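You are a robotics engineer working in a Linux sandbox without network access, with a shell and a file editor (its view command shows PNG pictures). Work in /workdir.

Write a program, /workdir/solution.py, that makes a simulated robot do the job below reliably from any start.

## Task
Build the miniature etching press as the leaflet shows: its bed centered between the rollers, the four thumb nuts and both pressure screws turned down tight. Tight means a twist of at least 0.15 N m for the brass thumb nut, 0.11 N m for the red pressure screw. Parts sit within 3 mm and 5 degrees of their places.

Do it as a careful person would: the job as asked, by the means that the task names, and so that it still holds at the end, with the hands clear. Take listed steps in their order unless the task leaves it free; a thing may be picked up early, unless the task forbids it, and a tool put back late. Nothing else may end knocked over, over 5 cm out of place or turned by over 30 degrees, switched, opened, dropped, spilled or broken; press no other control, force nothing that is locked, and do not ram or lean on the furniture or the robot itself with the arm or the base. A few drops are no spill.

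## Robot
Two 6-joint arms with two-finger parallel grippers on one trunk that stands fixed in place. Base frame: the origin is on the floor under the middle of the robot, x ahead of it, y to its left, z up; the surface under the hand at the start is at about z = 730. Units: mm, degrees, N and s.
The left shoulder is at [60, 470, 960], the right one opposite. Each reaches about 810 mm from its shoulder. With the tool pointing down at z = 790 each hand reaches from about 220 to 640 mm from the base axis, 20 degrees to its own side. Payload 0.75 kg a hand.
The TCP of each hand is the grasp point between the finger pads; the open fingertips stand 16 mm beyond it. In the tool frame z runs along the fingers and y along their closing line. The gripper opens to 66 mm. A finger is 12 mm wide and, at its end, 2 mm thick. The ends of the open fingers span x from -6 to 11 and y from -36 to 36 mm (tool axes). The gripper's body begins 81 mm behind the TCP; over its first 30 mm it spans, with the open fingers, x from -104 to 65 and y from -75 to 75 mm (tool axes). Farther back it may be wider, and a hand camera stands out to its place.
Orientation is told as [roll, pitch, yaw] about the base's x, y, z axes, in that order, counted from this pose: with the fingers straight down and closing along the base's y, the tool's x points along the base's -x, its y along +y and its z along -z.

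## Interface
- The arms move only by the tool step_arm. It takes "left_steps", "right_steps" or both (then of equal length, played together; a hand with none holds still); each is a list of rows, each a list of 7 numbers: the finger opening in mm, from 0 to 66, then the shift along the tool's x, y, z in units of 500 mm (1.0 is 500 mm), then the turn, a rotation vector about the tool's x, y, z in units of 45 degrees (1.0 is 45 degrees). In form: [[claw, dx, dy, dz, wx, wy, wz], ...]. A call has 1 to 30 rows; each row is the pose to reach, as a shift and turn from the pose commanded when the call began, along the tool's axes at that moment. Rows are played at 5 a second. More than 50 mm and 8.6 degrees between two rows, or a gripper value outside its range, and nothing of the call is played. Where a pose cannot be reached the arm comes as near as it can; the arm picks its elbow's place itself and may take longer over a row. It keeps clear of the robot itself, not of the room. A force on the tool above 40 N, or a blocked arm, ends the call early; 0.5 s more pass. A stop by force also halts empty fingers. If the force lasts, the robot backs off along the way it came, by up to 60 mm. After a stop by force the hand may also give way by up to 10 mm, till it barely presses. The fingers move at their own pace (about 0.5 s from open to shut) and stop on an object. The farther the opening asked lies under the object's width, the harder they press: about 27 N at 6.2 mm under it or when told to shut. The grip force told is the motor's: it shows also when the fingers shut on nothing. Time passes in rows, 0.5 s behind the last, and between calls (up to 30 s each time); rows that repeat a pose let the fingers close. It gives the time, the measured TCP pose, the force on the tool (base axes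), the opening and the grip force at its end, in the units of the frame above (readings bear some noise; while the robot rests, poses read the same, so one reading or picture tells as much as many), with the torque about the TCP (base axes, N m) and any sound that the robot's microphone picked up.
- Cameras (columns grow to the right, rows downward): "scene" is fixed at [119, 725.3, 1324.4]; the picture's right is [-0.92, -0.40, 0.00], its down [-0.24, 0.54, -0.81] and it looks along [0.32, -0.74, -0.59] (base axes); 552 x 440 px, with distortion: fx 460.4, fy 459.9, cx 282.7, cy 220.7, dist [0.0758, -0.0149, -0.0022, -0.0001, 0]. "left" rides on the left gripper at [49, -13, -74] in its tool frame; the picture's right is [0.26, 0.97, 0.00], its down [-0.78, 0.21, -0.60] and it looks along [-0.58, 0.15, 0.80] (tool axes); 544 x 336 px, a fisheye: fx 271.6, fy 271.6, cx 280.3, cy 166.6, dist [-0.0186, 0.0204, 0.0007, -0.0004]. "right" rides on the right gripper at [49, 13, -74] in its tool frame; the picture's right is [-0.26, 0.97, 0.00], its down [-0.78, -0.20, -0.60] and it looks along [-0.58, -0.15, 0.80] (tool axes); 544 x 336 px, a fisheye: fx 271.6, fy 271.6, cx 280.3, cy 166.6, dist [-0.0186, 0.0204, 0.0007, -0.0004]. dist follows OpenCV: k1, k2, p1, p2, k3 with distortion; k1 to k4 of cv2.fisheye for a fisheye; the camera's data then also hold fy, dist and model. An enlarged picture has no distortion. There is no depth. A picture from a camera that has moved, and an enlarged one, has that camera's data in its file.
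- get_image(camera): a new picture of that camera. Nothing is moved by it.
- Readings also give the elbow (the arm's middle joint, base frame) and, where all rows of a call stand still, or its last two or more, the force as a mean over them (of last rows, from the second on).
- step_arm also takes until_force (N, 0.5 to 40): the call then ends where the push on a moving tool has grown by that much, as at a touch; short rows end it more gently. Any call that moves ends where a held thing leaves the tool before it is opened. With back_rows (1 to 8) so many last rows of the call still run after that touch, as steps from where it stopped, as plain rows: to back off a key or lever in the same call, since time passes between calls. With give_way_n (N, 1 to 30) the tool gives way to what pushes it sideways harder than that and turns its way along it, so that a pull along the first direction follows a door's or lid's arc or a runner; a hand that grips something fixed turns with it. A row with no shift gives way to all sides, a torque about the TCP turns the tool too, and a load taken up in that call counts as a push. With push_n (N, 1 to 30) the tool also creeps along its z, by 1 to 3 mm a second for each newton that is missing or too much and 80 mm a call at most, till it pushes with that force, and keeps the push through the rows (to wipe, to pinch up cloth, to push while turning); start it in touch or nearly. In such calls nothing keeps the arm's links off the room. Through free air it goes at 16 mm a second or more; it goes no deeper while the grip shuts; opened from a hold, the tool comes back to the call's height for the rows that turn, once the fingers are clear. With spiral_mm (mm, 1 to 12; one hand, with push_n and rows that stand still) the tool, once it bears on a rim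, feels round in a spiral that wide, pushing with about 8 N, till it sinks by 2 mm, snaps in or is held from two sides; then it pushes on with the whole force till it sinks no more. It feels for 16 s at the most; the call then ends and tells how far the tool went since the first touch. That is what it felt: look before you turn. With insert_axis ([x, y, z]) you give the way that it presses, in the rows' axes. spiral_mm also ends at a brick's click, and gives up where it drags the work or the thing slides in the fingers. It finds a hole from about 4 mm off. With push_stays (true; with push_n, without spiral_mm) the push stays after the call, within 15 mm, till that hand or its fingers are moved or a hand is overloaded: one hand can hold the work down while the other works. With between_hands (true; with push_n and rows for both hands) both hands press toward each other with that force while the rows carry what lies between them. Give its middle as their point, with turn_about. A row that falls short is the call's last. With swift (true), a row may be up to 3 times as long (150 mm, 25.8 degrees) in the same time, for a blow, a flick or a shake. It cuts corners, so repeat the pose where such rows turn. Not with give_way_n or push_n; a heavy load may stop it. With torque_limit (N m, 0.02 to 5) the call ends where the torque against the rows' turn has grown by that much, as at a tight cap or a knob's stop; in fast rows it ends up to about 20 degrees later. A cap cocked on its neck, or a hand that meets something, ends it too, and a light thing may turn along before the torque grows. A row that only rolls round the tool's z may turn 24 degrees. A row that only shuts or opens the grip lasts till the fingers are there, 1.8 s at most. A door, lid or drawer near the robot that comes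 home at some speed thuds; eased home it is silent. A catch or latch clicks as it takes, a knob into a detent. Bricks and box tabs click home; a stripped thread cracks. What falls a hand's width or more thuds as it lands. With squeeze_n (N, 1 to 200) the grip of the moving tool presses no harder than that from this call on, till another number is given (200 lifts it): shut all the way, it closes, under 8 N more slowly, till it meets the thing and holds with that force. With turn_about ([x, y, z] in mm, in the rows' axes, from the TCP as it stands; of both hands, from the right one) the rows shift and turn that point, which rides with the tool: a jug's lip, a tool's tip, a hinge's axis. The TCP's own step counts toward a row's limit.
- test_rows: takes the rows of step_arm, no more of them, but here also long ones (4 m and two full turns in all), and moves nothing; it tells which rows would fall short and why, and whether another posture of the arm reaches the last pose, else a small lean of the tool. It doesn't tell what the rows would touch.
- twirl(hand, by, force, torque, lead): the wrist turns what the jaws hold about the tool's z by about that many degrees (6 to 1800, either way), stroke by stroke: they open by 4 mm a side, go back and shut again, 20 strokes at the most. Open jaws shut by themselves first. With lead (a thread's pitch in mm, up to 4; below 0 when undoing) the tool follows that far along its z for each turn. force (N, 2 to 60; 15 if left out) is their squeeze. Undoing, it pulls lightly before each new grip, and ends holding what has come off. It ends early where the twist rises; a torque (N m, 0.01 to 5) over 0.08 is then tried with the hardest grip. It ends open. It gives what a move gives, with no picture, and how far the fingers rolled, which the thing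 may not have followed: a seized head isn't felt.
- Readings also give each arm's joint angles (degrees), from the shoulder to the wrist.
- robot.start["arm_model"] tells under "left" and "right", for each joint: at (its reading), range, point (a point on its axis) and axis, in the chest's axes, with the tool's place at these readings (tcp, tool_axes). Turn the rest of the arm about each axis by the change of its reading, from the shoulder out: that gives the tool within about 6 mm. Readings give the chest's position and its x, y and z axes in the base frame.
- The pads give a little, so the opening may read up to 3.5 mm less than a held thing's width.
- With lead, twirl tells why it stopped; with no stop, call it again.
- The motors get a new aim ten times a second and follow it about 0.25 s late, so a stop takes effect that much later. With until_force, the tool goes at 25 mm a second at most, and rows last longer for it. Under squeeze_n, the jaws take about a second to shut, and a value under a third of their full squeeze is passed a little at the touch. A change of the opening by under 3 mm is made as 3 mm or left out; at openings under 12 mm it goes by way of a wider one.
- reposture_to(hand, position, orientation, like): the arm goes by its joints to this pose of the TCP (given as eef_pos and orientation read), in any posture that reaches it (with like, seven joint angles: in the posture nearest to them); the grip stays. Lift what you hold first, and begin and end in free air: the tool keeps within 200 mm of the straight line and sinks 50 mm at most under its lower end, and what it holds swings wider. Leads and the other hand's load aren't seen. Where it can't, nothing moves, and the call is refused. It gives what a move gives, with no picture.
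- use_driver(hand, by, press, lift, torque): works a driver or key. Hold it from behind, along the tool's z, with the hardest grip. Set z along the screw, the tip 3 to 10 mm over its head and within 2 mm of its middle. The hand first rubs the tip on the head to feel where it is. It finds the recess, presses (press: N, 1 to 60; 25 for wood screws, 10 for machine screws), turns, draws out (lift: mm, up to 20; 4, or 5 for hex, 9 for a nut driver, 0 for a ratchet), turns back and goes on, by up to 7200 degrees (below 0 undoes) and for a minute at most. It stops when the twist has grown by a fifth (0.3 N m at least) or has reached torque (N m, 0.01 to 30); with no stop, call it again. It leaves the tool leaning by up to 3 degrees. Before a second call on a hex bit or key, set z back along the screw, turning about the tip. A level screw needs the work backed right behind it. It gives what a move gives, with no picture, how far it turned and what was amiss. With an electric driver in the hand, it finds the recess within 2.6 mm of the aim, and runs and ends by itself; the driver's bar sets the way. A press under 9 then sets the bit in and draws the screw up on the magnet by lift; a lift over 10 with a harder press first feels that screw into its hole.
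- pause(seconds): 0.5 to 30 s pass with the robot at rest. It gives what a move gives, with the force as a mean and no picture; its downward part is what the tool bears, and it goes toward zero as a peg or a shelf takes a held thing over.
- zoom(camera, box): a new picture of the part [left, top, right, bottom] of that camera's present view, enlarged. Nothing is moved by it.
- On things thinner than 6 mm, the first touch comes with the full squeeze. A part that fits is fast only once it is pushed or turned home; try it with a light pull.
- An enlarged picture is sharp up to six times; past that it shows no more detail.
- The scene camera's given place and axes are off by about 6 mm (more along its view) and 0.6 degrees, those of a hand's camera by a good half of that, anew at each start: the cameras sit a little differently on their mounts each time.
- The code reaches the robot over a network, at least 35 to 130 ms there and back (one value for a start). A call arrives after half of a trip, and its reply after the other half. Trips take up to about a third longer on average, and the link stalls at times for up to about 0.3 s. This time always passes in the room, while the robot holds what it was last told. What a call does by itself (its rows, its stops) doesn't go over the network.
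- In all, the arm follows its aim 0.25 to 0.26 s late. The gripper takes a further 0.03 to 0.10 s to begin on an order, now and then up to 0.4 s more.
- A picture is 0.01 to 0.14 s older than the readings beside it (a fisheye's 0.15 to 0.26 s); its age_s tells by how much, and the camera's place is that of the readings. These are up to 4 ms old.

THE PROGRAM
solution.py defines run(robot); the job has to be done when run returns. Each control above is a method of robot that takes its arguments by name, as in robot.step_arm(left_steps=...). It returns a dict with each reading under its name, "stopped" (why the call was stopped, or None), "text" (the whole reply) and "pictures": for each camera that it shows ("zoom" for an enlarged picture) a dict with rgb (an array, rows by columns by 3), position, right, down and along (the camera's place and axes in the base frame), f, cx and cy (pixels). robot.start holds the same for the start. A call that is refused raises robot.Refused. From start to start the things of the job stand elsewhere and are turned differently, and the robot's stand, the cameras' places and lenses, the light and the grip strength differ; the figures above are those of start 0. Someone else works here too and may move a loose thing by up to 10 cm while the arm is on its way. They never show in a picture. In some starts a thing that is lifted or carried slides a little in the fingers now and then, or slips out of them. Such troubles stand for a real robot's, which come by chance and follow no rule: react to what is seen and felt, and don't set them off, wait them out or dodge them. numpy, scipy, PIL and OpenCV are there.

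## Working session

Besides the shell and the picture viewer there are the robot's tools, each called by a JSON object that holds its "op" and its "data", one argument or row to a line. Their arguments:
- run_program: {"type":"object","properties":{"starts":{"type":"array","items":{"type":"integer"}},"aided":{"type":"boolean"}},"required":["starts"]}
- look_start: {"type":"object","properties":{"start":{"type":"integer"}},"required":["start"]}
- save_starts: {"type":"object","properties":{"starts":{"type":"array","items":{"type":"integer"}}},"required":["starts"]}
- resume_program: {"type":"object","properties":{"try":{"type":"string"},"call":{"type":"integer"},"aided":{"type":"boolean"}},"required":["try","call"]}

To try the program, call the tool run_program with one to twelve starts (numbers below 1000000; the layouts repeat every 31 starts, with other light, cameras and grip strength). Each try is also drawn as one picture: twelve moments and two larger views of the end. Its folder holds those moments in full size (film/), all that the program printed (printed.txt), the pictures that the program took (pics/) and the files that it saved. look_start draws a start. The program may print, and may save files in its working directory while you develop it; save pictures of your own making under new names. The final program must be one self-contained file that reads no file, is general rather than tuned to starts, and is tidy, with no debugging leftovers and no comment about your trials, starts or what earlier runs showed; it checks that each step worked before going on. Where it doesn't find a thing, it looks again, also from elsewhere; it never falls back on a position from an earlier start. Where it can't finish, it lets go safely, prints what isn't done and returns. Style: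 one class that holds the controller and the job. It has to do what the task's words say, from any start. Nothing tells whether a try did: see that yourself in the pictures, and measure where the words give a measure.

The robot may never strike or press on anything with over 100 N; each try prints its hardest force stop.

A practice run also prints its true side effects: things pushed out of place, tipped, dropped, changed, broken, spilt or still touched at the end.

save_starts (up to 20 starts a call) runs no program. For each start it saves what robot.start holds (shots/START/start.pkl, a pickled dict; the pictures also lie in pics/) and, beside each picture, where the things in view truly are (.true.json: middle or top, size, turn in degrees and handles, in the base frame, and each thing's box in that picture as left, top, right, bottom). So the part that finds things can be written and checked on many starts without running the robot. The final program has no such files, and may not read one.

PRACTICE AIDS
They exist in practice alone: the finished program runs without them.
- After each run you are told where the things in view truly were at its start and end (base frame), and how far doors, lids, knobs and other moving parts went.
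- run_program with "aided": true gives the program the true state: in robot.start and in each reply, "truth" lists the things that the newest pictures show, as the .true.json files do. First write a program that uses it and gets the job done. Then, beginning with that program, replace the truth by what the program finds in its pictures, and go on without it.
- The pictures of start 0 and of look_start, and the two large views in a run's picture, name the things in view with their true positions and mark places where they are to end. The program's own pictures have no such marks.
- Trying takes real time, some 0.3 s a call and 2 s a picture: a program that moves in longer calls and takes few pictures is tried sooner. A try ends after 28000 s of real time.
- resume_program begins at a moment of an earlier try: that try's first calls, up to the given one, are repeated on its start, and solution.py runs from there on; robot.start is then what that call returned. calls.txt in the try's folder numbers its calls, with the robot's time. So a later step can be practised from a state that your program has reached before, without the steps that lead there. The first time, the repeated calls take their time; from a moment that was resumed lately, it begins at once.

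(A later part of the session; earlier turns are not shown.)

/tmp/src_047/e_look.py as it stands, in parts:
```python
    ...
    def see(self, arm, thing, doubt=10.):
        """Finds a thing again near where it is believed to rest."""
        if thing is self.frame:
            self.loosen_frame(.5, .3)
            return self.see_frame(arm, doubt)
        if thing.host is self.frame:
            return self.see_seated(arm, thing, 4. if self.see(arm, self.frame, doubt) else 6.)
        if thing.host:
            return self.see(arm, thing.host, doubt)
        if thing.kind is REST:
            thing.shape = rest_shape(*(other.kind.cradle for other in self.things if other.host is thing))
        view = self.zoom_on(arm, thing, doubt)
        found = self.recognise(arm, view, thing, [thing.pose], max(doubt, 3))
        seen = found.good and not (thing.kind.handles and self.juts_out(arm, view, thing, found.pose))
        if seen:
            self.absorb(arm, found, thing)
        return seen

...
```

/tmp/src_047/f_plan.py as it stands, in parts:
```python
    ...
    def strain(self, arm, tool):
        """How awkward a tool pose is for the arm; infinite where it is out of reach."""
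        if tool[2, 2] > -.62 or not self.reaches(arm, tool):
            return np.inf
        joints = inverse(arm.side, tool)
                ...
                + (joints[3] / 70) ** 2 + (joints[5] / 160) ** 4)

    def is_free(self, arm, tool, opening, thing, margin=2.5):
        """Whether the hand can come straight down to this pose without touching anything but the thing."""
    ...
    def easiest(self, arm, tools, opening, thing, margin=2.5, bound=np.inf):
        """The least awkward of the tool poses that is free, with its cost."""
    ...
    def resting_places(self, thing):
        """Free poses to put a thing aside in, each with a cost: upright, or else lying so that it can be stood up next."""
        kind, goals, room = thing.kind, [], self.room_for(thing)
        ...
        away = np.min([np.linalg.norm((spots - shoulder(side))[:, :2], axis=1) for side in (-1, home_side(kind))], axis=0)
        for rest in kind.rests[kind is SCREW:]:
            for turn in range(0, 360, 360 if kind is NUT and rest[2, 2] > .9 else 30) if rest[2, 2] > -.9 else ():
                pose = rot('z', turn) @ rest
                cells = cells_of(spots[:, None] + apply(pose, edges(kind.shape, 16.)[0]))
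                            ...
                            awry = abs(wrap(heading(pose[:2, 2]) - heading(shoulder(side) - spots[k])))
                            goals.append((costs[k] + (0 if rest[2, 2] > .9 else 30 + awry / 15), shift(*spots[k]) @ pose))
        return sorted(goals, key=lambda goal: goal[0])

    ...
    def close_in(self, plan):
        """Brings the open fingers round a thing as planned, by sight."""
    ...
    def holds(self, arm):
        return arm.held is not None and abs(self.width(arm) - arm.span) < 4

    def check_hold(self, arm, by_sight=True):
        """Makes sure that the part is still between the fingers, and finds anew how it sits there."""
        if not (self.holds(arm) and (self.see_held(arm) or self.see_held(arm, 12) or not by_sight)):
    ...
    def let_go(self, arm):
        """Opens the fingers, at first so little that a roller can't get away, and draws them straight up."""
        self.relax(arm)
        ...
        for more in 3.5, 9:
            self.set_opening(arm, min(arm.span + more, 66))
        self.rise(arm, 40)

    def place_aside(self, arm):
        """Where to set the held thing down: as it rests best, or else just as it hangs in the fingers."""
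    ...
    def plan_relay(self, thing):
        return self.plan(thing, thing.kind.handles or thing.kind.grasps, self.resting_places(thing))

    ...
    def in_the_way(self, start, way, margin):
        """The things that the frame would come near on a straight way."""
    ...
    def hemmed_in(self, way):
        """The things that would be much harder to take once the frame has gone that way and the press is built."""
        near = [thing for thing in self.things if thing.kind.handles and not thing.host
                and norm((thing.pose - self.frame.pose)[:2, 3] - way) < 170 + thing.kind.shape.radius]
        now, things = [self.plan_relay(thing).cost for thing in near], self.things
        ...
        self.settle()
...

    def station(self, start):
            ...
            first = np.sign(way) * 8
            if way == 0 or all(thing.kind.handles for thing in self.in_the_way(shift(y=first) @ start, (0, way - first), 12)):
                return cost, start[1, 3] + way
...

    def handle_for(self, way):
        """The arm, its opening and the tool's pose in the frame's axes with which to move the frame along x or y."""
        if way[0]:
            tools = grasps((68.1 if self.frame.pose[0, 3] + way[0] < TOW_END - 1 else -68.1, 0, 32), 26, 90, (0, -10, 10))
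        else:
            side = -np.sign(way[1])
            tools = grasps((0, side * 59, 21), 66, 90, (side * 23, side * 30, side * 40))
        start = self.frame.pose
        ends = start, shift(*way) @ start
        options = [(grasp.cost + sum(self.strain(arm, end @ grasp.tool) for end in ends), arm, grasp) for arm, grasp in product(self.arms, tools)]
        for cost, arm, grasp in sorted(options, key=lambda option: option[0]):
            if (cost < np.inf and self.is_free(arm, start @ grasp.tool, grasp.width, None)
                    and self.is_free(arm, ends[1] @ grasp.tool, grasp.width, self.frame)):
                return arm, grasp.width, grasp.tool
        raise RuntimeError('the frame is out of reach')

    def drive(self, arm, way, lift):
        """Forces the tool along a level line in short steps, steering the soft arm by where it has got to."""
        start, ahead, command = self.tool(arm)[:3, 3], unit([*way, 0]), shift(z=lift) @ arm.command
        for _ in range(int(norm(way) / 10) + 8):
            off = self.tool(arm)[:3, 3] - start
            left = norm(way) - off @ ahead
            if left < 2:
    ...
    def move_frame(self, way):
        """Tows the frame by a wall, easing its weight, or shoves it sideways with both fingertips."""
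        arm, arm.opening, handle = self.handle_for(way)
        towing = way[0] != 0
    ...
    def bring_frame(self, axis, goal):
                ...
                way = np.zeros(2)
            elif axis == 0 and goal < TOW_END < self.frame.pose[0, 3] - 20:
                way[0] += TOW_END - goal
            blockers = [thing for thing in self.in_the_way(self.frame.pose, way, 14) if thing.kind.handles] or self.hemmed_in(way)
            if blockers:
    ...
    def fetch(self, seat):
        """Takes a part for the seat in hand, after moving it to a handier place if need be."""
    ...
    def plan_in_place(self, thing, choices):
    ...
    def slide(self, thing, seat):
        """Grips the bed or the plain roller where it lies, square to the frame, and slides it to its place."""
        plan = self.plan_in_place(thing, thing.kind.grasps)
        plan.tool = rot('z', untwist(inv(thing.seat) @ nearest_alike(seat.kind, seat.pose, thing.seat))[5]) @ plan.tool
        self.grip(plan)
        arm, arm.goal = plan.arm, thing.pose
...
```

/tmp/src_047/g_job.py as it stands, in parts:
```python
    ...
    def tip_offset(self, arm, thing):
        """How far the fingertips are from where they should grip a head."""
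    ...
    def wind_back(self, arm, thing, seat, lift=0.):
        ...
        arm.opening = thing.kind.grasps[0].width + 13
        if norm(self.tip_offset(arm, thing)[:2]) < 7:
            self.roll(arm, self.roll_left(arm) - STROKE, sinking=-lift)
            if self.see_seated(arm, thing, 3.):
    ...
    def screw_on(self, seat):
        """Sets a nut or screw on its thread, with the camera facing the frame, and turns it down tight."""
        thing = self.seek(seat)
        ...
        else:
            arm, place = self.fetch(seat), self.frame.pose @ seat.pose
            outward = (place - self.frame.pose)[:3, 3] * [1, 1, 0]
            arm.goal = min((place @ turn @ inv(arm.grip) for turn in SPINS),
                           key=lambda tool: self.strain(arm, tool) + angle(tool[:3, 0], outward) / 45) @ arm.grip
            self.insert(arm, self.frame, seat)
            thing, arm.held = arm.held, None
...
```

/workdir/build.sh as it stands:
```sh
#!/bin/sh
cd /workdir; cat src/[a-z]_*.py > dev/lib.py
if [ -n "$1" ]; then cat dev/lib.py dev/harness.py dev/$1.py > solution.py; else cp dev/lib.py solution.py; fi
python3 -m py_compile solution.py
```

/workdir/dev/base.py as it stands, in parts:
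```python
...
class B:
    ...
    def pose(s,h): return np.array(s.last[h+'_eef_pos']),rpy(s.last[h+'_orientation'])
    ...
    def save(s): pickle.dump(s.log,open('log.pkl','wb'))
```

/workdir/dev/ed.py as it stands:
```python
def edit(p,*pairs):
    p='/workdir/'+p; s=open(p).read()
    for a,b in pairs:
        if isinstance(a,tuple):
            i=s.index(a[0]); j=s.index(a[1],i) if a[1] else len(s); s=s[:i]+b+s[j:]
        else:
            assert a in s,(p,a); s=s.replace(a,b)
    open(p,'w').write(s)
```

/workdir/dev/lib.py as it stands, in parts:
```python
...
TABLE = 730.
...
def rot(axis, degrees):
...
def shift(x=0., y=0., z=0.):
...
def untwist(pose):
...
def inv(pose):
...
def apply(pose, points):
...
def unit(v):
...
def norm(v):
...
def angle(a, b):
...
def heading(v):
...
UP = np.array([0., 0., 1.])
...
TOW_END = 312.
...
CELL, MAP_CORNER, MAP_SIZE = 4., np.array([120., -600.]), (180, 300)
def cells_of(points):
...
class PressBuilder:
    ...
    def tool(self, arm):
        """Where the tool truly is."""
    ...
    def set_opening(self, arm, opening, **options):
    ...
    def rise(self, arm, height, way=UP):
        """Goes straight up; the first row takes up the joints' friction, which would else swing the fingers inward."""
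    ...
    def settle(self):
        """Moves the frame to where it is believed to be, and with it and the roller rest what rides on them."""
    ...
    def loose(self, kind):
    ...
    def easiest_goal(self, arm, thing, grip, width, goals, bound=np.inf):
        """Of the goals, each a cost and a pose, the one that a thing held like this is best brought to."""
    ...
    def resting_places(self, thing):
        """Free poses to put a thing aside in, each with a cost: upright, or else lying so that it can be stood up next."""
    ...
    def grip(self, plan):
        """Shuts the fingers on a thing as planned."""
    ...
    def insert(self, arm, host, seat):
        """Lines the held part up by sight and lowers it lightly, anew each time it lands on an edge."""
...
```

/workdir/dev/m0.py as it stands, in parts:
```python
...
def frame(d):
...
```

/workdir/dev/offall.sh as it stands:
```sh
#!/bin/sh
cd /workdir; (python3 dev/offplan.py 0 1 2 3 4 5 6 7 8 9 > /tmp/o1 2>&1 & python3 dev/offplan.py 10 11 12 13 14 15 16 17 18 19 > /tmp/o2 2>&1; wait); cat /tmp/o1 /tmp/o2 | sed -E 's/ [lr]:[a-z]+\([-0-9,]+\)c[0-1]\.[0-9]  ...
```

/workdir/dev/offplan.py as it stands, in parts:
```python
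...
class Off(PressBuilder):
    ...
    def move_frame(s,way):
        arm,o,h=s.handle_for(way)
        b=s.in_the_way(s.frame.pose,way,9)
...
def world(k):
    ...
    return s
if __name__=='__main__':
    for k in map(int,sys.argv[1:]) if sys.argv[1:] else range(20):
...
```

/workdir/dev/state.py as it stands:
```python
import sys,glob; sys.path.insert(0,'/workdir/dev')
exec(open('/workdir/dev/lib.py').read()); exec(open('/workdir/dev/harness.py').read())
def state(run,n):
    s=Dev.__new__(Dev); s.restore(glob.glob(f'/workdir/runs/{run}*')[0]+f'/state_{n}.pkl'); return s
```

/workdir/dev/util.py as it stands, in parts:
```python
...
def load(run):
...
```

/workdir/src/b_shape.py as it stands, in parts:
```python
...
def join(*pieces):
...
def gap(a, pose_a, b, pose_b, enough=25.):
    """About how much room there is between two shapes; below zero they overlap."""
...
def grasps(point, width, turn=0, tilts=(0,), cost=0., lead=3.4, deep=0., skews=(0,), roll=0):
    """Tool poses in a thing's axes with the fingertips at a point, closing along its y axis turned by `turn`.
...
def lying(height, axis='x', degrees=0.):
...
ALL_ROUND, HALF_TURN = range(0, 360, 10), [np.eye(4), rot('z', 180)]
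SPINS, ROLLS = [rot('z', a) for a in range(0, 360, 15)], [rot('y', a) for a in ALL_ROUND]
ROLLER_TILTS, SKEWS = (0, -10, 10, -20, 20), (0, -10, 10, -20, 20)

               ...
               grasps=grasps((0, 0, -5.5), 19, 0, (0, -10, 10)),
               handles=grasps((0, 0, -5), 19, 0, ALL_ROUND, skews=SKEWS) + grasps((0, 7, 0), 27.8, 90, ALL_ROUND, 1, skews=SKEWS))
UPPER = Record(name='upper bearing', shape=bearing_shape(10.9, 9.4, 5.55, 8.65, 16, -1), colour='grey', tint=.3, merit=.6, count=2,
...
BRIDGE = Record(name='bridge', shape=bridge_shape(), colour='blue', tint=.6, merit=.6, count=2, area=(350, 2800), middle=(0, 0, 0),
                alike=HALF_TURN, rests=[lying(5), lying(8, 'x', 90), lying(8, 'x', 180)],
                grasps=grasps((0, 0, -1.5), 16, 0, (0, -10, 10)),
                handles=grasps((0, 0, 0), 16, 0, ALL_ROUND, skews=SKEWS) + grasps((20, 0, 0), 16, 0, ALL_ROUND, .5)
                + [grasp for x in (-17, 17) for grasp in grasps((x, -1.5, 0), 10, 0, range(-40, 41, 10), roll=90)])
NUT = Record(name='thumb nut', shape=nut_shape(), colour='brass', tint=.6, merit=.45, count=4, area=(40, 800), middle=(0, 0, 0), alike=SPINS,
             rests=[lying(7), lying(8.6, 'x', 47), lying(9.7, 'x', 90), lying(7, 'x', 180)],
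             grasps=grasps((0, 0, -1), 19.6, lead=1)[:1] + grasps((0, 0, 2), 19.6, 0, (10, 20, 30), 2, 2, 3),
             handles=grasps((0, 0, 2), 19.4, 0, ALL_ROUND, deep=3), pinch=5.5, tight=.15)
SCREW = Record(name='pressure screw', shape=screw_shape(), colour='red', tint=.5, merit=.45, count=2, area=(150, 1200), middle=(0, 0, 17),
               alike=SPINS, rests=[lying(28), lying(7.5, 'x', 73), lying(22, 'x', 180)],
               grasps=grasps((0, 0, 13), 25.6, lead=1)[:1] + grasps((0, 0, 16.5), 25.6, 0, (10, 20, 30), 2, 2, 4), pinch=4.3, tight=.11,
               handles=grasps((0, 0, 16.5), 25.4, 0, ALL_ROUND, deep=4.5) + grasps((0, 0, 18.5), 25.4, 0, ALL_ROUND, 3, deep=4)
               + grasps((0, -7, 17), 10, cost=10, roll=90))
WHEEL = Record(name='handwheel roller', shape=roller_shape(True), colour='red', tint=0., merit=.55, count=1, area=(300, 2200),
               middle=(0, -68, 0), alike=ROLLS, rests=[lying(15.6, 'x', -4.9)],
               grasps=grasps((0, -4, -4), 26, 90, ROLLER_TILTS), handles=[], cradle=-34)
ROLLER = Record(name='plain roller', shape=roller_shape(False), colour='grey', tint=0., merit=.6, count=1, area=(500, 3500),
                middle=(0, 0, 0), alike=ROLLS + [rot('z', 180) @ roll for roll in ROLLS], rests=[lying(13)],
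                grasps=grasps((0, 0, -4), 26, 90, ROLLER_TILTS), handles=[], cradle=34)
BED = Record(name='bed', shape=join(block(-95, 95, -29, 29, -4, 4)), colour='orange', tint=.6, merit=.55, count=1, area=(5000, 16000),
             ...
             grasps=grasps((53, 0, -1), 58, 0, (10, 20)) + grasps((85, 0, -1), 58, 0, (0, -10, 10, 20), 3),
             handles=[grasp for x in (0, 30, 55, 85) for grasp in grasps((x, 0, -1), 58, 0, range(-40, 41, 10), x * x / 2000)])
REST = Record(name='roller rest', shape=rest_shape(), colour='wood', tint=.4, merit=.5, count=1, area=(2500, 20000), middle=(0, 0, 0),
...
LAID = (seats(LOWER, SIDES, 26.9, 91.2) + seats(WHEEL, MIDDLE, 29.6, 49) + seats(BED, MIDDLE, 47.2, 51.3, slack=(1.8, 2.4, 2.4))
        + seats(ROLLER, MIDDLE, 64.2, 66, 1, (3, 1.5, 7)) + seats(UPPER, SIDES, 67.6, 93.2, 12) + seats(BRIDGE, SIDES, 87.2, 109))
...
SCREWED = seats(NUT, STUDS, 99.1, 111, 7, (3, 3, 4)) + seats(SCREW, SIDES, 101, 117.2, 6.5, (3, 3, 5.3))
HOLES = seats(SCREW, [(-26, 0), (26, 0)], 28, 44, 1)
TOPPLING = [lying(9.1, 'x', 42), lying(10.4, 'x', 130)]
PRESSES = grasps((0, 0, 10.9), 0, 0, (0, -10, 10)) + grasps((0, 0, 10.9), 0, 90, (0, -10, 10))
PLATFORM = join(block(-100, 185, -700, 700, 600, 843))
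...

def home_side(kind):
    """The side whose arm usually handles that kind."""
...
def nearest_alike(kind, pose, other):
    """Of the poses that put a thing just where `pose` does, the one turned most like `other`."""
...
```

```bash
cd /workdir; python3 - <<'E'
exec(open('dev/ed.py').read())
edit('src/f_plan.py',
("tool[2, 2] > -.62","tool[2, 2] > -.6"),
('''        """Free poses to put a thing aside in, each with a cost: upright, or else lying so that it can be stood up next."""''',
 '''        """Free poses to put a thing aside in, each with a cost: upright, or else so that it can be stood up next.

        A bridge that lies wrong can only be leant over till it topples by a quarter turn.
        """'''),
("""        for rest in kind.rests[kind is SCREW:]:
            for turn in range(0, 360, 360 if kind is NUT and rest[2, 2] > .9 else 30) if rest[2, 2] > -.9 else ():
""","""        for rest in kind.rests[kind is SCREW:] + TOPPLING * (kind is BRIDGE):
            tilt = angle(rest[:3, 2], UP)
            for turn in range(0, 360, 360 if kind.alike is SPINS and abs(rest[2, 2]) > .99 else 30):
"""),
("(0 if rest[2, 2] > .9 else 30 + awry / 15)","(tilt > 10) * (tilt / 2 + awry / 15)"),
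('''at first so little that a roller can't get away, and draws them straight up."""''','''at first so little that a roller can't get away, and draws them up along their faces."""'''),
("""            self.set_opening(arm, min(arm.span + more, 66))
        self.rise(arm, 40)
""","""            self.set_opening(arm, min(arm.span + more, 66))
        closing = self.tool(arm)[:3, 1]
        self.rise(arm, 40, unit(UP - closing * closing[2]) if abs(closing[2]) > .4 else UP)
"""),
("""            tools = grasps((0, side * 59, 21), 66, 90, (side * 23, side * 30, side * 40))
""","""            tools = [grasp for x, z in ((0, 21), (5, 33), (8, 45))
                     for grasp in grasps((x, side * 59, z), 66, 90, (side * 23, side * 30, side * 40), x)]
"""))
edit('src/g_job.py',
("""        plan = self.plan_in_place(thing, thing.kind.grasps)
        self.close_in(plan)
""","""        plan = self.plan_in_place(thing, thing.kind.grasps[:1])
        self.close_in(plan)
"""),
("""        if norm(self.tip_offset(arm, thing)[:2]) < 7:
""","""        if norm(self.tip_offset(arm, thing)[:2]) < 7 and angle(-self.tool(arm)[:3, 2], UP) < 7:
"""),
("""                    return arm
        self.rise(arm, 40)
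""","""                    return arm
        self.set_opening(arm, arm.opening)
        self.rise(arm, 40)
"""),
('''        """Sets a nut or screw on its thread, with the camera facing the frame, and turns it down tight."""''',
 '''        """Sets a nut or screw on its thread, with the camera facing the frame, and turns it down tight with an upright hand."""'''),
("""            arm, place = self.fetch(seat), self.frame.pose @ seat.pose
""","""            arm, place = self.fetch(seat), shift(z=seat.drop) @ self.frame.pose @ seat.pose
"""),
("""            arm.goal = min((place @ turn @ inv(arm.grip) for turn in SPINS),
                           key=lambda tool: self.strain(arm, tool) + angle(tool[:3, 0], outward) / 45) @ arm.grip
""","""            tool = min((place @ turn @ inv(arm.grip) for turn in SPINS),
                       key=lambda tool: self.easiest(arm, [tool], arm.span + 5, arm.held, .5)[0] + angle(tool[:3, 0], outward) / 45)
            arm.goal = tool @ arm.grip
"""))
E
./build.sh full
cat > dev/offmc.py <<'E'
# Monte Carlo of the planner: layouts x joint errors x frame turns x moved / tumbled parts.  usage: offmc.py mode seed0 seed1
import sys; sys.argv,args=sys.argv[:1],sys.argv[1:]
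from offplan import *
import glob,os
LAY=sorted(int(os.path.basename(p)) for p in glob.glob('/workdir/shots/*'))
class MC(Off):
    def put_aside(s,arm):
        t=arm.held; g=s.place_aside(arm); arm.held=None
        tilt=angle(g[:3,2],UP)
        if t.kind is BRIDGE and (abs(tilt-42)<3 or abs(tilt-130)<3):
            r=t.kind.rests[0 if tilt<60 else 1]
            g=min((shift(*g[:2,3],TABLE)@rot('z',a)@r@k for a in range(0,360,5) for k in HALF_TURN),key=lambda p:norm(untwist(inv(p)@g)[3:]))
        elif not any(angle(g[2,:3],(r@k)[2,:3])<1 for r,k in product(t.kind.rests,t.kind.alike)): raise RuntimeError('no steady place')
        t.pose=g; s.out.append('A(%d,%d,%d t%d)'%(*g[:3,3],tilt))
    def move_frame(s,way):
        super().move_frame(way)
        s.belief[12:]+=s.rng.normal(size=3)*([2,3,1.5] if way[0] else [5,2,2])+([0,0,1.5] if way[0] else [3,0,1]); s.settle()
    def inspect(s,t): pass
    def lay(s,seat):
        if s.mode!='plain' and s.rng.random()<.25: s.disturb(seat.kind)
        super().lay(seat)
        if seat.kind in (NUT,SCREW):
            t=[t for t in s.things if t.kind is seat.kind and t.host is s.frame and norm((t.seat-seat.pose)[:2,3])<3][0]
            p=s.plan_in_place(t,t.kind.grasps[:1]); t.seat=seat.pose; s.settle()
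            if p.arm is s.left: s.out.append('Lturn')
        else:
            for t in s.things:
                if t.kind is seat.kind and t.host is s.frame and norm((t.seat-seat.pose)[:2,3])<3: t.seat=nearest_alike(t.kind,seat.pose,t.seat)
            s.settle()
    def disturb(s,kind):
        if kind in (WHEEL,ROLLER) and s.mode=='move': return
        t=s.loose(kind)[s.rng.integers(len(s.loose(kind)))]
        for _ in range(200):
            i=s.rng.integers(len(kind.rests)) if s.mode=='drop' else 0
            if kind is SCREW: i=max(i,1)
            p=shift(*t.pose[:2,3]+unit(s.rng.normal(size=2))*s.rng.uniform(10,100),TABLE)@rot('z',s.rng.uniform(0,360))@kind.rests[i]
            c=cells_of(apply(p,kind.shape.corners))
            if (c>=0).all() and (c<MAP_SIZE).all() and s.bare[c[:,0],c[:,1]].all() and all(gap(kind.shape,p,o.kind.shape,o.pose,20)>(3 if s.mode=='drop' else 10) for o in s.things if o is not t):
                t.pose=p; t.host=None; s.out.append('<%s r%d (%d,%d)>'%(kind.name,i,*p[:2,3])); return
def trial(mode,seed):
    k=LAY[seed%len(LAY)]; s=world(k); s.__class__=MC; s.mode=mode; s.rng=np.random.default_rng(seed)
    s.belief[:12]=s.rng.uniform(-1,1,12)*np.tile([1.5,1.5,2,4.5,4,4.5],2)
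    def go(f,*a):
        for n in range(3):
            try: return f(*a)
            except RuntimeError as e: err=e; s.out.append('(%s)'%e)
        raise err
    try:
        go(s.place_frame)
        for seat in LAID+SCREWED: go(s.lay,seat)
    except RuntimeError as e: s.out.append('!!!! %s'%e)
    return k,s
if __name__=='__main__':
    for seed in range(int(args[1]),int(args[2])):
        t=time.time(); k,s=trial(args[0],seed)
        print(seed,'L%d'%k,'%.0fs'%(time.time()-t),s.belief[12:],' '.join(s.out),flush=True)
E
cd dev; export OMP_NUM_THREADS=1 OPENBLAS_NUM_THREADS=1; (timeout 550 python3 offmc.py plain 0 36 > /tmp/m1 2>&1 & timeout 550 python3 offmc.py plain 36 72 > /tmp/m2 2>&1; wait); cat /tmp/m1 /tmp/m2 | wc -l; grep -h '!!!!\|Error' /tmp/m1 /tmp/m2 | cut -c1-900; grep -h " L22 " /tmp/m1 /tmp/m2
```

```text
72
25 L1 2s [515.  30.   0.] r:thumb(388,-21)c0.0 t0 A(500,-380,737 t0) (the frame is out of reach) (the frame is out of reach) (the frame is out of reach) !!!! the frame is out of reach
29 L5 6s [465.  80.   0.] (the frame is out of reach) (the frame is out of reach) (the frame is out of reach) !!!! the frame is out of reach
43 L19 2s [515.  80.   0.] l:bridg(354,158)c0.1 t0 A(480,480,735 t0) r:thumb(351,88)c2.2 t20 A(400,-340,737 t0) (the frame is out of reach) (the frame is out of reach) (the frame is out of reach) !!!! the frame is out of reach
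22 L22 11s [266.  39.   4.] r:thumb(234,71)c0.5 t0 A(420,-380,737 t0) FRAME l->[312.  80.] FRAME l->[270.  83.] r:thumb(221,-41)c0.4 t0 A(500,-380,737 t0) FRAME l->[269.  40.] l:lower(553,251)c0.0 t0 r522 t0 l:lower(538,53)c3.6 t20 A(480,300,739 t0) l:lower(480,300)c0.1 t0 r445 t0 r:handw(371,-88)c0.0 t0 r549 t0 l:bed(401,193)c0.5 t10 r520 t10 r:plain(438,-74)c0.0 t0 r554 t0 l:upper(258,264)c0.5 t10 r539 t10 l:upper(502,384)c0.1 t0 r450 t0 l:bridg(290,355)c0.1 t0 r526 t0 l:bridg(420,383)c0.0 t0 r449 t0 r:thumb(291,-47)c3.0 t10 r574 t10 Lturn r:thumb(283,-252)c0.9 t0 r585 t0 Lturn r:thumb(420,-380)c0.0 t0 r538 t0 r:thumb(500,-380)c0.0 t0 r510 t0 Lturn r:press(507,-274)c0.0 t0 r527 t0 r:press(479,-230)c2.5 t10 r565 t10 Lturn
46 L22 12s [273.  46.   3.] r:thumb(234,71)c0.4 t0 A(420,-380,737 t0) FRAME r->[312.  80.] FRAME l->[270.  82.] r:thumb(221,-41)c1.8 t20 A(500,-380,737 t0) FRAME l->[269.  43.] l:lower(553,251)c0.0 t0 r519 t0 l:lower(538,53)c3.8 t20 A(500,480,739 t0) l:lower(500,480)c0.1 t0 r443 t0 r:handw(371,-88)c0.0 t0 r558 t0 l:bed(401,193)c0.4 t10 r520 t10 r:plain(438,-74)c0.2 t0 r563 t0 l:upper(258,264)c0.0 t0 r523 t0 l:upper(502,384)c0.1 t0 r448 t0 l:bridg(290,355)c0.0 t0 r522 t0 l:bridg(420,383)c0.0 t0 r447 t0 l:thumb(291,-47)c1.2 t0 r462 t0 Lturn r:thumb(283,-252)c1.3 t0 r595 t0 Lturn r:thumb(420,-380)c0.0 t0 r546 t0 r:thumb(500,-380)c0.0 t0 r519 t0 Lturn r:press(507,-274)c0.0 t0 r536 t0 r:press(479,-230)c2.9 t10 r574 t10 Lturn
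70 L22 13s [270.  41.   5.] r:thumb(234,71)c1.3 t10 A(420,-380,737 t0) FRAME l->[312.  80.] r:thumb(221,-41)c2.1 t20 A(500,-360,737 t0) FRAME l->[270.  79.] FRAME l->[269.  39.] l:lower(553,251)c0.0 t0 r522 t0 l:lower(538,53)c3.0 t20 A(500,480,739 t0) l:lower(500,480)c0.0 t0 r445 t0 r:handw(371,-88)c0.0 t0 r553 t0 l:bed(401,193)c0.5 t10 r519 t10 r:plain(438,-74)c0.0 t0 r557 t0 l:upper(258,264)c0.0 t0 r526 t0 l:upper(502,384)c0.1 t0 r450 t0 l:bridg(290,355)c0.1 t0 r526 t0 l:bridg(420,383)c0.0 t0 r449 t0 r:thumb(291,-47)c3.1 t10 r577 t10 Lturn r:thumb(283,-252)c1.0 t0 r587 t0 Lturn r:thumb(420,-380)c0.0 t0 r542 t0 r:thumb(500,-360)c0.0 t0 r513 t0 Lturn r:press(507,-274)c0.0 t0 r531 t0 r:press(479,-230)c2.6 t10 r568 t10 Lturn
```

```bash
cd /workdir; python3 - <<'E'
exec(open('dev/ed.py').read())
edit('src/f_plan.py',
(("    def handle_for(self, way):","    def drive("),'''    def handle_for(self, way):
        """The arm, its opening and the tool's pose in the frame's axes with which to move the frame along x or y, and how far.

        The frame is towed by its near wall as far as the robot's own stand allows, and by its far wall from there on.
        """
        start, side = self.frame.pose, -np.sign(way[1])
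        if way[0]:
            moves = [(grasp, way) for grasp in grasps((68.1, 0, 32), 26, 90, (0, -10, 10), 50)]
            moves += [(grasp, np.maximum(way, [TOW_END + short - start[0, 3], 0])) for short in (0, 18, 36)
                      for grasp in grasps((-68.1, 0, 32), 26, 90, (0, -10, 10), short) if TOW_END + short < start[0, 3] - 20]
        else:
            moves = [(grasp, way) for x, z in ((0, 21), (5, 33), (8, 45))
                     for grasp in grasps((x, side * 59, z), 66, 90, (side * 23, side * 30, side * 40), x)]
        options = [(grasp.cost + sum(self.strain(arm, end @ grasp.tool) for end in (start, shift(*part) @ start)), arm, grasp, part)
                   for arm, (grasp, part) in product(self.arms, moves)]
        for cost, arm, grasp, part in sorted(options, key=lambda option: option[0]):
            if (cost < np.inf and self.is_free(arm, start @ grasp.tool, grasp.width, None)
                    and self.is_free(arm, shift(*part) @ start @ grasp.tool, grasp.width, self.frame)):
                return arm, grasp.width, grasp.tool, part
        raise RuntimeError('the frame is out of reach')

'''),
("arm, arm.opening, handle = self.handle_for(way)","arm, arm.opening, handle, way = self.handle_for(way)"),
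("""            elif axis == 0 and goal < TOW_END < self.frame.pose[0, 3] - 20:
                way[0] += TOW_END - goal
""",""))
edit('dev/offplan.py',("arm,o,h=s.handle_for(way)","arm,o,h,way=s.handle_for(way)"))
E
./build.sh full; cd dev; python3 - <<'E'
exec(open('state.py').read())
import os
B=[]
for d in sorted(glob.glob('/workdir/runs/04[2-8]*')):
    st=sorted(int(os.path.basename(f)[6:-4]) for f in glob.glob(d+'/state_*.pkl'))
    if len(st)>3:
        try: B.append(state(os.path.basename(d),st[3]).belief[:12])
        except Exception as e: pass
B=np.array(B).reshape(-1,6); print(len(B),B.mean(0),B.std(0),B.min(0),B.max(0)); np.save('/workdir/dev/beliefs.npy',B)
E
export OMP_NUM_THREADS=1 OPENBLAS_NUM_THREADS=1; (timeout 500 python3 offmc.py plain 24 72 > /tmp/m1 2>&1 & timeout 500 python3 offmc.py drop 100 148 > /tmp/m2 2>&1; wait); wc -l /tmp/m1 /tmp/m2; grep -h '!!!!\|Error' /tmp/m1 /tmp/m2 | awk '{print $1,$2,$3,$4,$5,$6, substr($0,length($0)-330)}'
```

```text
96 [ 0.08  0.06 -0.17  0.31  0.28 -0.05] [1.01 0.41 0.59 2.32 1.59 2.38] [-2.35 -1.47 -1.91 -4.8  -3.39 -4.99] [2.21 1.11 1.66 5.33 4.2  6.05]
   48 /tmp/m1
   39 /tmp/m2
   87 total
25 L1 5s [329. -16. 4.] )c1.5 t10 r585 t10 l:lower(529,379)c0.0 t0 r524 t0 r:handw(580,-168)c0.5 t10 r527 t0 l:bed(537,205)c1.1 t10 r523 t10 r:plain(648,-158)c2.3 t30 r532 t0 l:upper(406,282)c1.6 t10 r586 t10 (the upper bearing is out of reach) (the upper bearing is out of reach) (the upper bearing is out of reach) !!!! the upper bearing is out of reach
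101 L5 9s [296. -16. 6.] l:lower(320,248)c0.9 t0 r585 t0 <lower bearing r0 (649,316)> l:lower(649,316)c1.1 t10 r493 t10 r:handw(512,-117)c0.2 t10 r512 t0 l:bed(485,263)c0.5 t10 r517 t10 <plain roller r0 (657,-92)> (the plain roller is out of reach) (the plain roller is out of reach) (the plain roller is out of reach) !!!! the plain roller is out of reach
102 L6 16s [333. -17. 0.] 00,-420)c95.4 t0 A(400,-420,737 t179) r:thumb(400,-420)c95.4 t0 A(400,-420,737 t179) r:thumb(400,-420)c95.4 t0 A(400,-420,737 t179) r:thumb(400,-420)c95.4 t0 A(400,-420,737 t179) r:thumb(400,-420)c95.4 t0 A(400,-420,737 t179) r:thumb(400,-420)c95.4 t0 A(400,-420,737 t179) (no thumb nut can be taken) !!!! no thumb nut can be taken
104 L8 19s [304. -11. 9.] 00,-180)c92.6 t0 A(300,-180,737 t179) r:thumb(300,-180)c92.6 t0 A(300,-180,737 t179) r:thumb(300,-180)c92.6 t0 A(300,-180,737 t179) r:thumb(300,-180)c92.6 t0 A(300,-180,737 t179) r:thumb(300,-180)c92.6 t0 A(300,-180,737 t179) r:thumb(300,-180)c92.6 t0 A(300,-180,737 t179) (no thumb nut can be taken) !!!! no thumb nut can be taken
108 L12 18s [287. -22. 5.] 2.6 t0 A(300,-180,752 t179) r:press(300,-180)c92.6 t0 A(300,-180,752 t179) r:press(300,-180)c92.6 t0 A(300,-180,752 t179) r:press(300,-180)c92.6 t0 A(300,-180,752 t179) r:press(300,-180)c92.6 t0 A(300,-180,752 t179) r:press(300,-180)c92.6 t0 A(300,-180,752 t179) (no pressure screw can be taken) !!!! no pressure screw can be taken
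113 L17 20s [303. -15. 3.] 00,-180)c92.6 t0 A(300,-180,737 t179) r:thumb(300,-180)c92.6 t0 A(300,-180,737 t179) r:thumb(300,-180)c92.6 t0 A(300,-180,737 t179) r:thumb(300,-180)c92.6 t0 A(300,-180,737 t179) r:thumb(300,-180)c92.6 t0 A(300,-180,737 t179) r:thumb(300,-180)c92.6 t0 A(300,-180,737 t179) (no thumb nut can be taken) !!!! no thumb nut can be taken
114 L18 10s [288. -6. -1.] 74 t0 l:bridg(621,395)c0.4 t0 r501 t0 r:thumb(345,-137)c0.6 t0 r577 t0 Lturn r:thumb(351,-201)c0.0 t0 r554 t0 Lturn <thumb nut r3 (455,-390)> r:thumb(400,-380)c0.0 t0 r504 t0 <thumb nut r1 (436,-330)> (the thumb nut is out of reach) (the thumb nut is out of reach) (the thumb nut is out of reach) !!!! the thumb nut is out of reach
115 L19 6s [321. -16. 0.]  l:lower(550,417)c0.0 t0 r521 t0 <handwheel roller r0 (543,-39)> r:handw(543,-39)c4.8 t33 r556 t10 l:bed(510,218)c0.5 t10 r518 t10 <plain roller r0 (708,-152)> (the plain roller is out of reach) <plain roller r0 (691,-187)> (the plain roller is out of reach) (the plain roller is out of reach) !!!! the plain roller is out of reach
121 L1 5s [321. -21. 3.] (580,-168)c0.5 t10 r519 t0 l:bed(537,205)c0.5 t10 r526 t10 r:plain(648,-158)c2.3 t30 r524 t0 <upper bearing r0 (731,197)> l:upper(406,282)c1.6 t10 r587 t10 (the upper bearing is out of reach) <upper bearing r1 (702,180)> (the upper bearing is out of reach) (the upper bearing is out of reach) !!!! the upper bearing is out of reach
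125 L5 20s [303. -16. 4.] 60,-380)c95.2 t0 A(460,-380,737 t179) r:thumb(460,-380)c95.2 t0 A(460,-380,737 t179) r:thumb(460,-380)c95.2 t0 A(460,-380,737 t179) r:thumb(460,-380)c95.2 t0 A(460,-380,737 t179) r:thumb(460,-380)c95.2 t0 A(460,-380,737 t179) r:thumb(460,-380)c95.2 t0 A(460,-380,737 t179) (no thumb nut can be taken) !!!! no thumb nut can be taken
126 L6 16s [323. -19. -1.] 60,-420)c95.5 t0 A(460,-420,737 t179) r:thumb(460,-420)c95.5 t0 A(460,-420,737 t179) r:thumb(460,-420)c95.5 t0 A(460,-420,737 t179) r:thumb(460,-420)c95.5 t0 A(460,-420,737 t179) r:thumb(460,-420)c95.5 t0 A(460,-420,737 t179) r:thumb(460,-420)c95.5 t0 A(460,-420,737 t179) (no thumb nut can be taken) !!!! no thumb nut can be taken
128 L8 6s [295. -14. 2.] 617,170)c2.1 t20 A(300,160,739 t0) l:lower(300,160)c0.0 t0 r506 t0 r:handw(523,-123)c0.2 t10 r513 t0 l:bed(466,239)c0.5 t10 r510 t10 <plain roller r0 (672,-79)> (the plain roller is out of reach) <plain roller r0 (645,-75)> (the plain roller is out of reach) (the plain roller is out of reach) !!!! the plain roller is out of reach
135 L15 20s [303. -13. 6.] 4.5 t0 A(420,-320,752 t179) r:press(420,-320)c94.5 t0 A(420,-320,752 t179) r:press(420,-320)c94.5 t0 A(420,-320,752 t179) r:press(420,-320)c94.5 t0 A(420,-320,752 t179) r:press(420,-320)c94.5 t0 A(420,-320,752 t179) r:press(420,-320)c94.5 t0 A(420,-320,752 t179) (no pressure screw can be taken) !!!! no pressure screw can be taken
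137 L17 6s [287. -14. 5.]  l:lower(658,261)c2.6 t20 A(400,240,739 t0) l:lower(400,240)c0.0 t0 r501 t0 r:handw(513,-161)c0.0 t0 r509 t0 <bed r0 (544,154)> l:bed(544,154)c1.2 t10 r571 t10 <plain roller r0 (641,-140)> (the plain roller is out of reach) (the plain roller is out of reach) (the plain roller is out of reach) !!!! the plain roller is out of reach
138 L18 20s [287. -4. 1.] 2.6 t0 A(300,-180,752 t179) r:press(300,-180)c92.6 t0 A(300,-180,752 t179) r:press(300,-180)c92.6 t0 A(300,-180,752 t179) r:press(300,-180)c92.6 t0 A(300,-180,752 t179) r:press(300,-180)c92.6 t0 A(300,-180,752 t179) r:press(300,-180)c92.6 t0 A(300,-180,752 t179) (no pressure screw can be taken) !!!! no pressure screw can be taken
```

```bash
cd /workdir; python3 - <<'E'
exec(open('dev/ed.py').read())
edit('src/b_shape.py',
("""             handles=grasps((0, 0, 2), 19.4, 0, ALL_ROUND, deep=3), pinch=5.5, tight=.15)""",
 """             handles=grasps((0, 0, 2), 19.4, 0, ALL_ROUND, deep=3) + grasps((0, 0, .5), 19.4, 0, FROM_BELOW, 1, deep=2),
             pinch=5.5, tight=.15)"""),
("""               + grasps((0, -7, 17), 10, cost=10, roll=90))""","""               + grasps((0, -7, 17), 10, cost=10, roll=90) + grasps((0, 0, 6), 12, 0, FROM_BELOW, 5))"""),
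("""grasps=grasps((0, -4, -4), 26, 90, ROLLER_TILTS), handles=[], cradle=-34)""",
 """grasps=grasps((0, -4, -4), 26, 90, LEANS), handles=grasps((0, -4, -4), 26, 90, FROM_ABOVE, skews=LEANS), cradle=-34)"""),
("""grasps=grasps((0, 0, -4), 26, 90, ROLLER_TILTS), handles=[], cradle=34)""",
 """grasps=grasps((0, 0, -4), 26, 90, LEANS), handles=grasps((0, 0, -4), 26, 90, FROM_ABOVE, skews=LEANS), cradle=34)"""),
("""ROLLER_TILTS, SKEWS = (0, -10, 10, -20, 20), (0, -10, 10, -20, 20)""",
 """LEANS, FROM_ABOVE, FROM_BELOW = (0, -10, 10, -20, 20), range(-50, 51, 10), range(130, 231, 10)"""),
("skews=SKEWS","skews=LEANS"),
("grasps((x, -1.5, 0), 10, 0, range(-40, 41, 10), roll=90)","grasps((x, -1.5, 0), 10, 0, FROM_ABOVE, roll=90)"),
("grasps((x, 0, -1), 58, 0, range(-40, 41, 10), x * x / 2000)","grasps((x, 0, -1), 58, 0, FROM_ABOVE, x * x / 2000)"),
("""TOPPLING = [lying(9.1, 'x', 42), lying(10.4, 'x', 130)]
""","""TOPPLING = {BRIDGE.name: [lying(9.1, 'x', 42), lying(10.4, 'x', 130)], SCREW.name: [lying(16.5, 'x', 100)]}
"""))
edit('src/f_plan.py',
("TOPPLING * (kind is BRIDGE)","TOPPLING.get(kind.name, [])"),
("        A bridge that lies wrong can only be leant over till it topples by a quarter turn.\n","        Where the hand can't turn it that far, it is leant over till it topples.\n"),
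("all(thing.kind.handles for thing in self.in_the_way(","all(is_movable(thing) for thing in self.in_the_way("),
("if thing.kind.handles and not thing.host\n                and norm(","if is_movable(thing)\n                and norm("),
("way, 14) if thing.kind.handles]","way, 14) if is_movable(thing)]"),
("thing.kind.handles or thing.kind.grasps","thing.kind.grasps if thing.host and thing.kind in (WHEEL, ROLLER) else thing.kind.handles"))
edit('src/b_shape.py',("def home_side(kind):",'''def is_movable(thing):
    return bool(thing.kind.handles) and not thing.host


def home_side(kind):'''))
edit('src/e_look.py',("not (thing.kind.handles and self.juts_out","not (len(thing.kind.rests) > 2 and self.juts_out"))
edit('dev/offmc.py',("s.belief[:12]=s.rng.uniform(-1,1,12)*np.tile([1.5,1.5,2,4.5,4,4.5],2)","B=np.load('/workdir/dev/beliefs.npy'); s.belief[:12]=1.15*np.array([B[s.rng.integers(len(B)),j%6] for j in range(12)])"))
E
grep -n "handles" src/[d-g]*.py; ./build.sh full; cd dev; export OMP_NUM_THREADS=1 OPENBLAS_NUM_THREADS=1; (timeout 560 python3 offmc.py move 200 272 > /tmp/m1 2>&1 & timeout 560 python3 offmc.py drop 100 148 > /tmp/m2 2>&1; wait); wc -l /tmp/m1 /tmp/m2; grep -h '!!!!\|Error' /tmp/m1 /tmp/m2 | awk '{print $1,$2,$3,$4,$5,$6, substr($0,length($0)-300)}'; cat /tmp/m1 | grep -o "<" | wc -l;  cat /tmp/m2 | grep -o "<" | wc -l
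```

```text
src/f_plan.py:206:        return self.plan(thing, thing.kind.grasps if thing.host and thing.kind in (WHEEL, ROLLER) else thing.kind.handles, self.resting_places(thing))
   49 /tmp/m1
   42 /tmp/m2
   91 total
209 L17 6s [305. -13. 7.] 0,-320,737 t0) FRAME l->[296. -15.] l:lower(391,267)c1.0 t0 r587 t0 l:lower(658,261)c2.6 t20 A(400,240,739 t0) l:lower(400,240)c0.0 t0 r508 t0 r:handw(513,-161)c0.0 t0 r518 t0 <bed r0 (591,155)> (the bed is out of reach) (the bed is out of reach) (the bed is out of reach) !!!! the bed is out of reach
212 L20 21s [318. -17. 3.] 3) r:press(300,-220)c37.6 t3 A(300,-220,737 t73) r:press(300,-220)c37.6 t3 A(300,-220,737 t73) r:press(300,-220)c37.6 t3 A(300,-220,737 t73) r:press(300,-220)c37.6 t3 A(300,-220,737 t73) r:press(300,-220)c37.6 t3 A(300,-220,737 t73) (no pressure screw can be taken) !!!! no pressure screw can be taken
233 L17 6s [303. -11. 3.] 513,-161)c0.0 t0 r519 t0 l:bed(535,159)c0.5 t10 r511 t10 r:plain(581,-161)c0.7 t14 r492 t10 l:upper(300,180)c0.9 t10 r573 t10 <upper bearing r0 (658,-17)> (the upper bearing is out of reach) (the upper bearing is out of reach) (the upper bearing is out of reach) !!!! the upper bearing is out of reach
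101 L5 13s [289. -13. 11.] 6,293)c5.8 t30 A(400,160,739 t0) l:lower(400,160)c0.0 t0 r499 t0 r:handw(512,-117)c0.2 t10 r511 t0 l:bed(485,263)c0.7 t10 r566 t10 <plain roller r0 (657,-92)> (the plain roller is out of reach) (the plain roller is out of reach) (the plain roller is out of reach) !!!! the plain roller is out of reach
106 L10 14s [292. -16. 6.] t0 r:thumb(334,-324)c11.4 t40 A(300,-180,737 t0) r:thumb(300,-180)c0.0 t0 r470 t0 r:press(445,-418)c0.0 t0 r491 t0 <pressure screw r2 (402,-333)> r:press(402,-333)c63.3 t40 (no steady place) r:press(402,-333)c63.3 t40 (no steady place) r:press(402,-333)c63.3 t40 (no steady place) !!!! no steady place
107 L11 16s [325. -15. 1.] 0,-280,738 t47) r:thumb(420,-280)c4.5 t17 r560 t30 <pressure screw r2 (503,-299)> r:press(477,-398)c0.0 t0 r506 t0 <pressure screw r2 (451,-370)> r:press(451,-370)c62.6 t40 (no steady place) r:press(451,-370)c62.6 t40 (no steady place) r:press(451,-370)c62.6 t40 (no steady place) !!!! no steady place
115 L19 8s [325. -16. 1.] ,280,739 t0) l:lower(360,280)c0.0 t0 r523 t0 r:handw(572,-114)c1.3 t20 r525 t0 <bed r0 (482,239)> l:bed(482,239)c0.5 t10 r519 t10 <plain roller r0 (711,-117)> (the plain roller is out of reach) (the plain roller is out of reach) (the plain roller is out of reach) !!!! the plain roller is out of reach
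116 L20 8s [306. -17. 1.] l:lower(574,241)c1.0 t10 r574 t10 l:lower(340,374)c0.0 t0 r514 t0 r:handw(506,-81)c0.7 t10 r516 t0 l:bed(389,250)c0.5 t10 r514 t10 <plain roller r0 (667,-95)> (the plain roller is out of reach) (the plain roller is out of reach) (the plain roller is out of reach) !!!! the plain roller is out of reach
119 L23 14s [294. -15. 2.] 0)c0.0 t0 r503 t0 r:thumb(400,-280)c0.0 t0 r472 t0 r:press(518,-254)c0.0 t0 r492 t0 <pressure screw r2 (408,-225)> r:press(408,-225)c63.4 t40 (no steady place) r:press(408,-225)c63.4 t40 (no steady place) <pressure screw r2 (406,-179)> r:press(406,-179)c63.3 t40 (no steady place) !!!! no steady place
121 L1 10s [329. -16. 8.] 1 (492,-434)> r:thumb(492,-434)c4.5 t27 r454 t20 r:thumb(371,-202)c0.0 t0 r488 t0 <pressure screw r2 (428,-281)> r:press(490,-243)c0.0 t0 r511 t0 r:press(428,-281)c63.4 t50 (no steady place) r:press(428,-281)c63.4 t50 (no steady place) r:press(428,-281)c63.4 t50 (no steady place) !!!! no steady place
126 L6 15s [330. -14. -1.] 0) r:thumb(480,-420)c14.9 t40 A(500,-420,737 t0) r:thumb(500,-420)c0.0 t0 r490 t0 <pressure screw r2 (540,-317)> r:press(480,-271)c0.0 t0 r509 t0 r:press(540,-317)c62.7 t40 (no steady place) r:press(540,-317)c62.7 t40 (no steady place) r:press(540,-317)c62.7 t40 (no steady place) !!!! no steady place
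133 L13 10s [286. -26. 4.] .3 t0 A(480,-480,737 t0) FRAME r->[312. -20.] FRAME r->[284. -26.] <lower bearing r2 (626,-9)> l:lower(374,266)c1.1 t0 r589 t0 <lower bearing r3 (623,24)> (the lower bearing is out of reach) (the lower bearing is out of reach) (the lower bearing is out of reach) !!!! the lower bearing is out of reach
134 L14 24s [283. -8. 1.] (460,-360,737 t0) r:thumb(460,-360)c0.0 t0 r474 t0 r:press(495,-277)c0.0 t0 r492 t0 <pressure screw r2 (494,-192)> r:press(494,-192)c63.9 t30 (no steady place) r:press(494,-192)c63.9 t30 (no steady place) <pressure screw r2 (525,-151)> r:press(525,-151)c63.3 t40 (no steady place) !!!! no steady place
154
156
```

```bash
cd /workdir; python3 - <<'E'
exec(open('dev/ed.py').read())
edit('dev/offmc.py',("        elif not any(","""        elif t.kind is SCREW and abs(tilt-100)<3: g=shift(*g[:2,3],TABLE)@rot('z',heading(g[:2,2])+90)@SCREW.rests[1]
        elif not any("""))
E
cd dev; cat > /tmp/a.py <<'E'
import sys; sys.path.insert(0,'/workdir/dev')
from offmc import *
np.set_printoptions(precision=1)
k,s=trial('move',212); print(' '.join(s.out)[600:1500])
for t in s.things:
    if not t.host: print(t.kind.name,t.pose[:3,3],heading(t.pose[:2,0]),heading(t.pose[:2,2]))
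t=[t for t in s.loose(SCREW)][0]
goals=[g for g in s.resting_places(t) if g[0]<20]; print(len(goals))
arm=s.right
for g in SCREW.handles:
    c,tool=s.easiest(arm,[t.pose@k@g.tool for k in SPINS],g.width+14,t)
    c2,_=s.easiest_goal(arm,t,g.grip,g.width,goals)
    if c<99 or c2<99: print(round(angle(g.grip[:3,2],-UP)),g.grip[0,2]>0,g.cost,round(c,1),round(c2,1))
E
python3 /tmp/a.py
```

```text
(434,-252)> r:thumb(434,-252)c0.0 t0 r516 t0 r:thumb(300,-220)c0.0 t0 r482 t0 <pressure screw r1 (621,-184)> r:press(504,-316)c0.0 t0 r503 t0 r:press(621,-184)c41.4 t22 A(300,-220,737 t73) r:press(300,-220)c37.6 t3 A(300,-220,737 t73) r:press(300,-220)c37.6 t3 A(300,-220,737 t73) r:press(300,-220)c37.6 t3 A(300,-220,737 t73) r:press(300,-220)c37.6 t3 A(300,-220,737 t73) r:press(300,-220)c37.6 t3 A(300,-220,737 t73) (no pressure screw can be taken) <pressure screw r1 (266,-139)> r:press(266,-139)c39.6 t22 A(300,-220,737 t73) r:press(300,-220)c37.6 t3 A(300,-220,737 t73) r:press(300,-220)c37.6 t3 A(300,-220,737 t73) r:press(300,-220)c37.6 t3 A(300,-220,737 t73) r:press(300,-220)c37.6 t3 A(300,-220,737 t73) r:press(300,-220)c37.6 t3 A(300,-220,737 t73) (no pressure screw can be taken) r:press(300,-220)c37.6 t3 A(300,-220,737 t73) r:press(300,-220)c37.6 t3 A(300,-220,737 t73) r:press(300,-22
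frame [318.2 -16.6 730. ] 2.9000530883512146 0.0
pressure screw [ 300.  -220.   737.5] -150.00000000000003 -149.99999999999997
roller rest [539.2 -89.6 730. ] -14.0 0.0
screw block [ 499.5 -341.6  730. ] 80.0 0.0
2
0 False 0.0 inf 0.0
0 True 0.0 inf 0.0
10 True 0.0 inf 0.2
10 False 0.0 inf 0.2
20 True 0.0 inf 0.8
20 False 0.0 inf 0.8
30 True 0.0 inf 1.9
30 False 0.0 inf 2.4
40 True 0.0 inf 3.4
40 False 0.0 inf 4.0
50 True 0.0 inf 5.4
50 False 0.0 inf 6.0
60 True 0.0 0.4 inf
70 True 0.0 0.0 inf
70 False 0.0 1.0 inf
80 True 0.0 0.1 inf
80 False 0.0 1.3 inf
90 True 0.0 0.6 inf
90 False 0.0 1.9 inf
100 True 0.0 1.5 inf
100 False 0.0 2.9 inf
110 True 0.0 2.8 inf
110 False 0.0 4.3 inf
120 True 0.0 4.6 inf
120 False 0.0 6.0 inf
120 False 0.0 6.0 inf
120 True 0.0 4.6 inf
110 False 0.0 4.3 inf
110 True 0.0 2.8 inf
100 False 0.0 2.9 inf
100 True 0.0 1.5 inf
90 False 0.0 1.9 inf
90 True 0.0 0.6 inf
80 False 0.0 1.3 inf
80 True 0.0 0.1 inf
70 False 0.0 1.0 inf
70 True 0.0 0.0 inf
60 True 0.0 0.4 inf
50 False 0.0 inf 6.0
50 True 0.0 inf 5.4
40 False 0.0 inf 4.0
40 True 0.0 inf 3.4
30 False 0.0 inf 2.4
30 True 0.0 inf 1.9
20 False 0.0 inf 0.8
20 True 0.0 inf 0.8
10 False 0.0 inf 0.2
10 True 0.0 inf 0.2
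0 False 3.0 inf 0.0
0 True 3.0 inf 0.0
10 True 3.0 inf 0.2
10 False 3.0 inf 0.2
20 True 3.0 inf 0.8
20 False 3.0 inf 0.8
30 True 3.0 inf 1.9
30 False 3.0 inf 2.4
40 True 3.0 inf 3.4
40 False 3.0 inf 4.0
50 True 3.0 inf 5.4
50 False 3.0 inf 6.0
60 True 3.0 0.4 inf
70 True 3.0 0.0 inf
70 False 3.0 1.0 inf
80 True 3.0 0.1 inf
80 False 3.0 1.3 inf
90 True 3.0 0.6 inf
90 False 3.0 1.9 inf
100 True 3.0 1.5 inf
100 False 3.0 2.9 inf
110 True 3.0 2.8 inf
110 False 3.0 4.3 inf
120 True 3.0 4.6 inf
120 False 3.0 6.0 inf
120 False 3.0 6.0 inf
120 True 3.0 4.6 inf
110 False 3.0 4.3 inf
110 True 3.0 2.8 inf
100 False 3.0 2.9 inf
100 True 3.0 1.5 inf
90 False 3.0 1.9 inf
90 True 3.0 0.6 inf
80 False 3.0 1.3 inf
80 True 3.0 0.1 inf
70 False 3.0 1.0 inf
70 True 3.0 0.0 inf
60 True 3.0 0.4 inf
50 False 3.0 inf 6.0
50 True 3.0 inf 5.4
40 False 3.0 inf 4.0
40 True 3.0 inf 3.4
30 False 3.0 inf 2.4
30 True 3.0 inf 1.9
20 False 3.0 inf 0.8
20 True 3.0 inf 0.8
10 False 3.0 inf 0.2
10 True 3.0 inf 0.2
90 False 10.0 0.7 inf
90 True 10.0 0.8 inf
```

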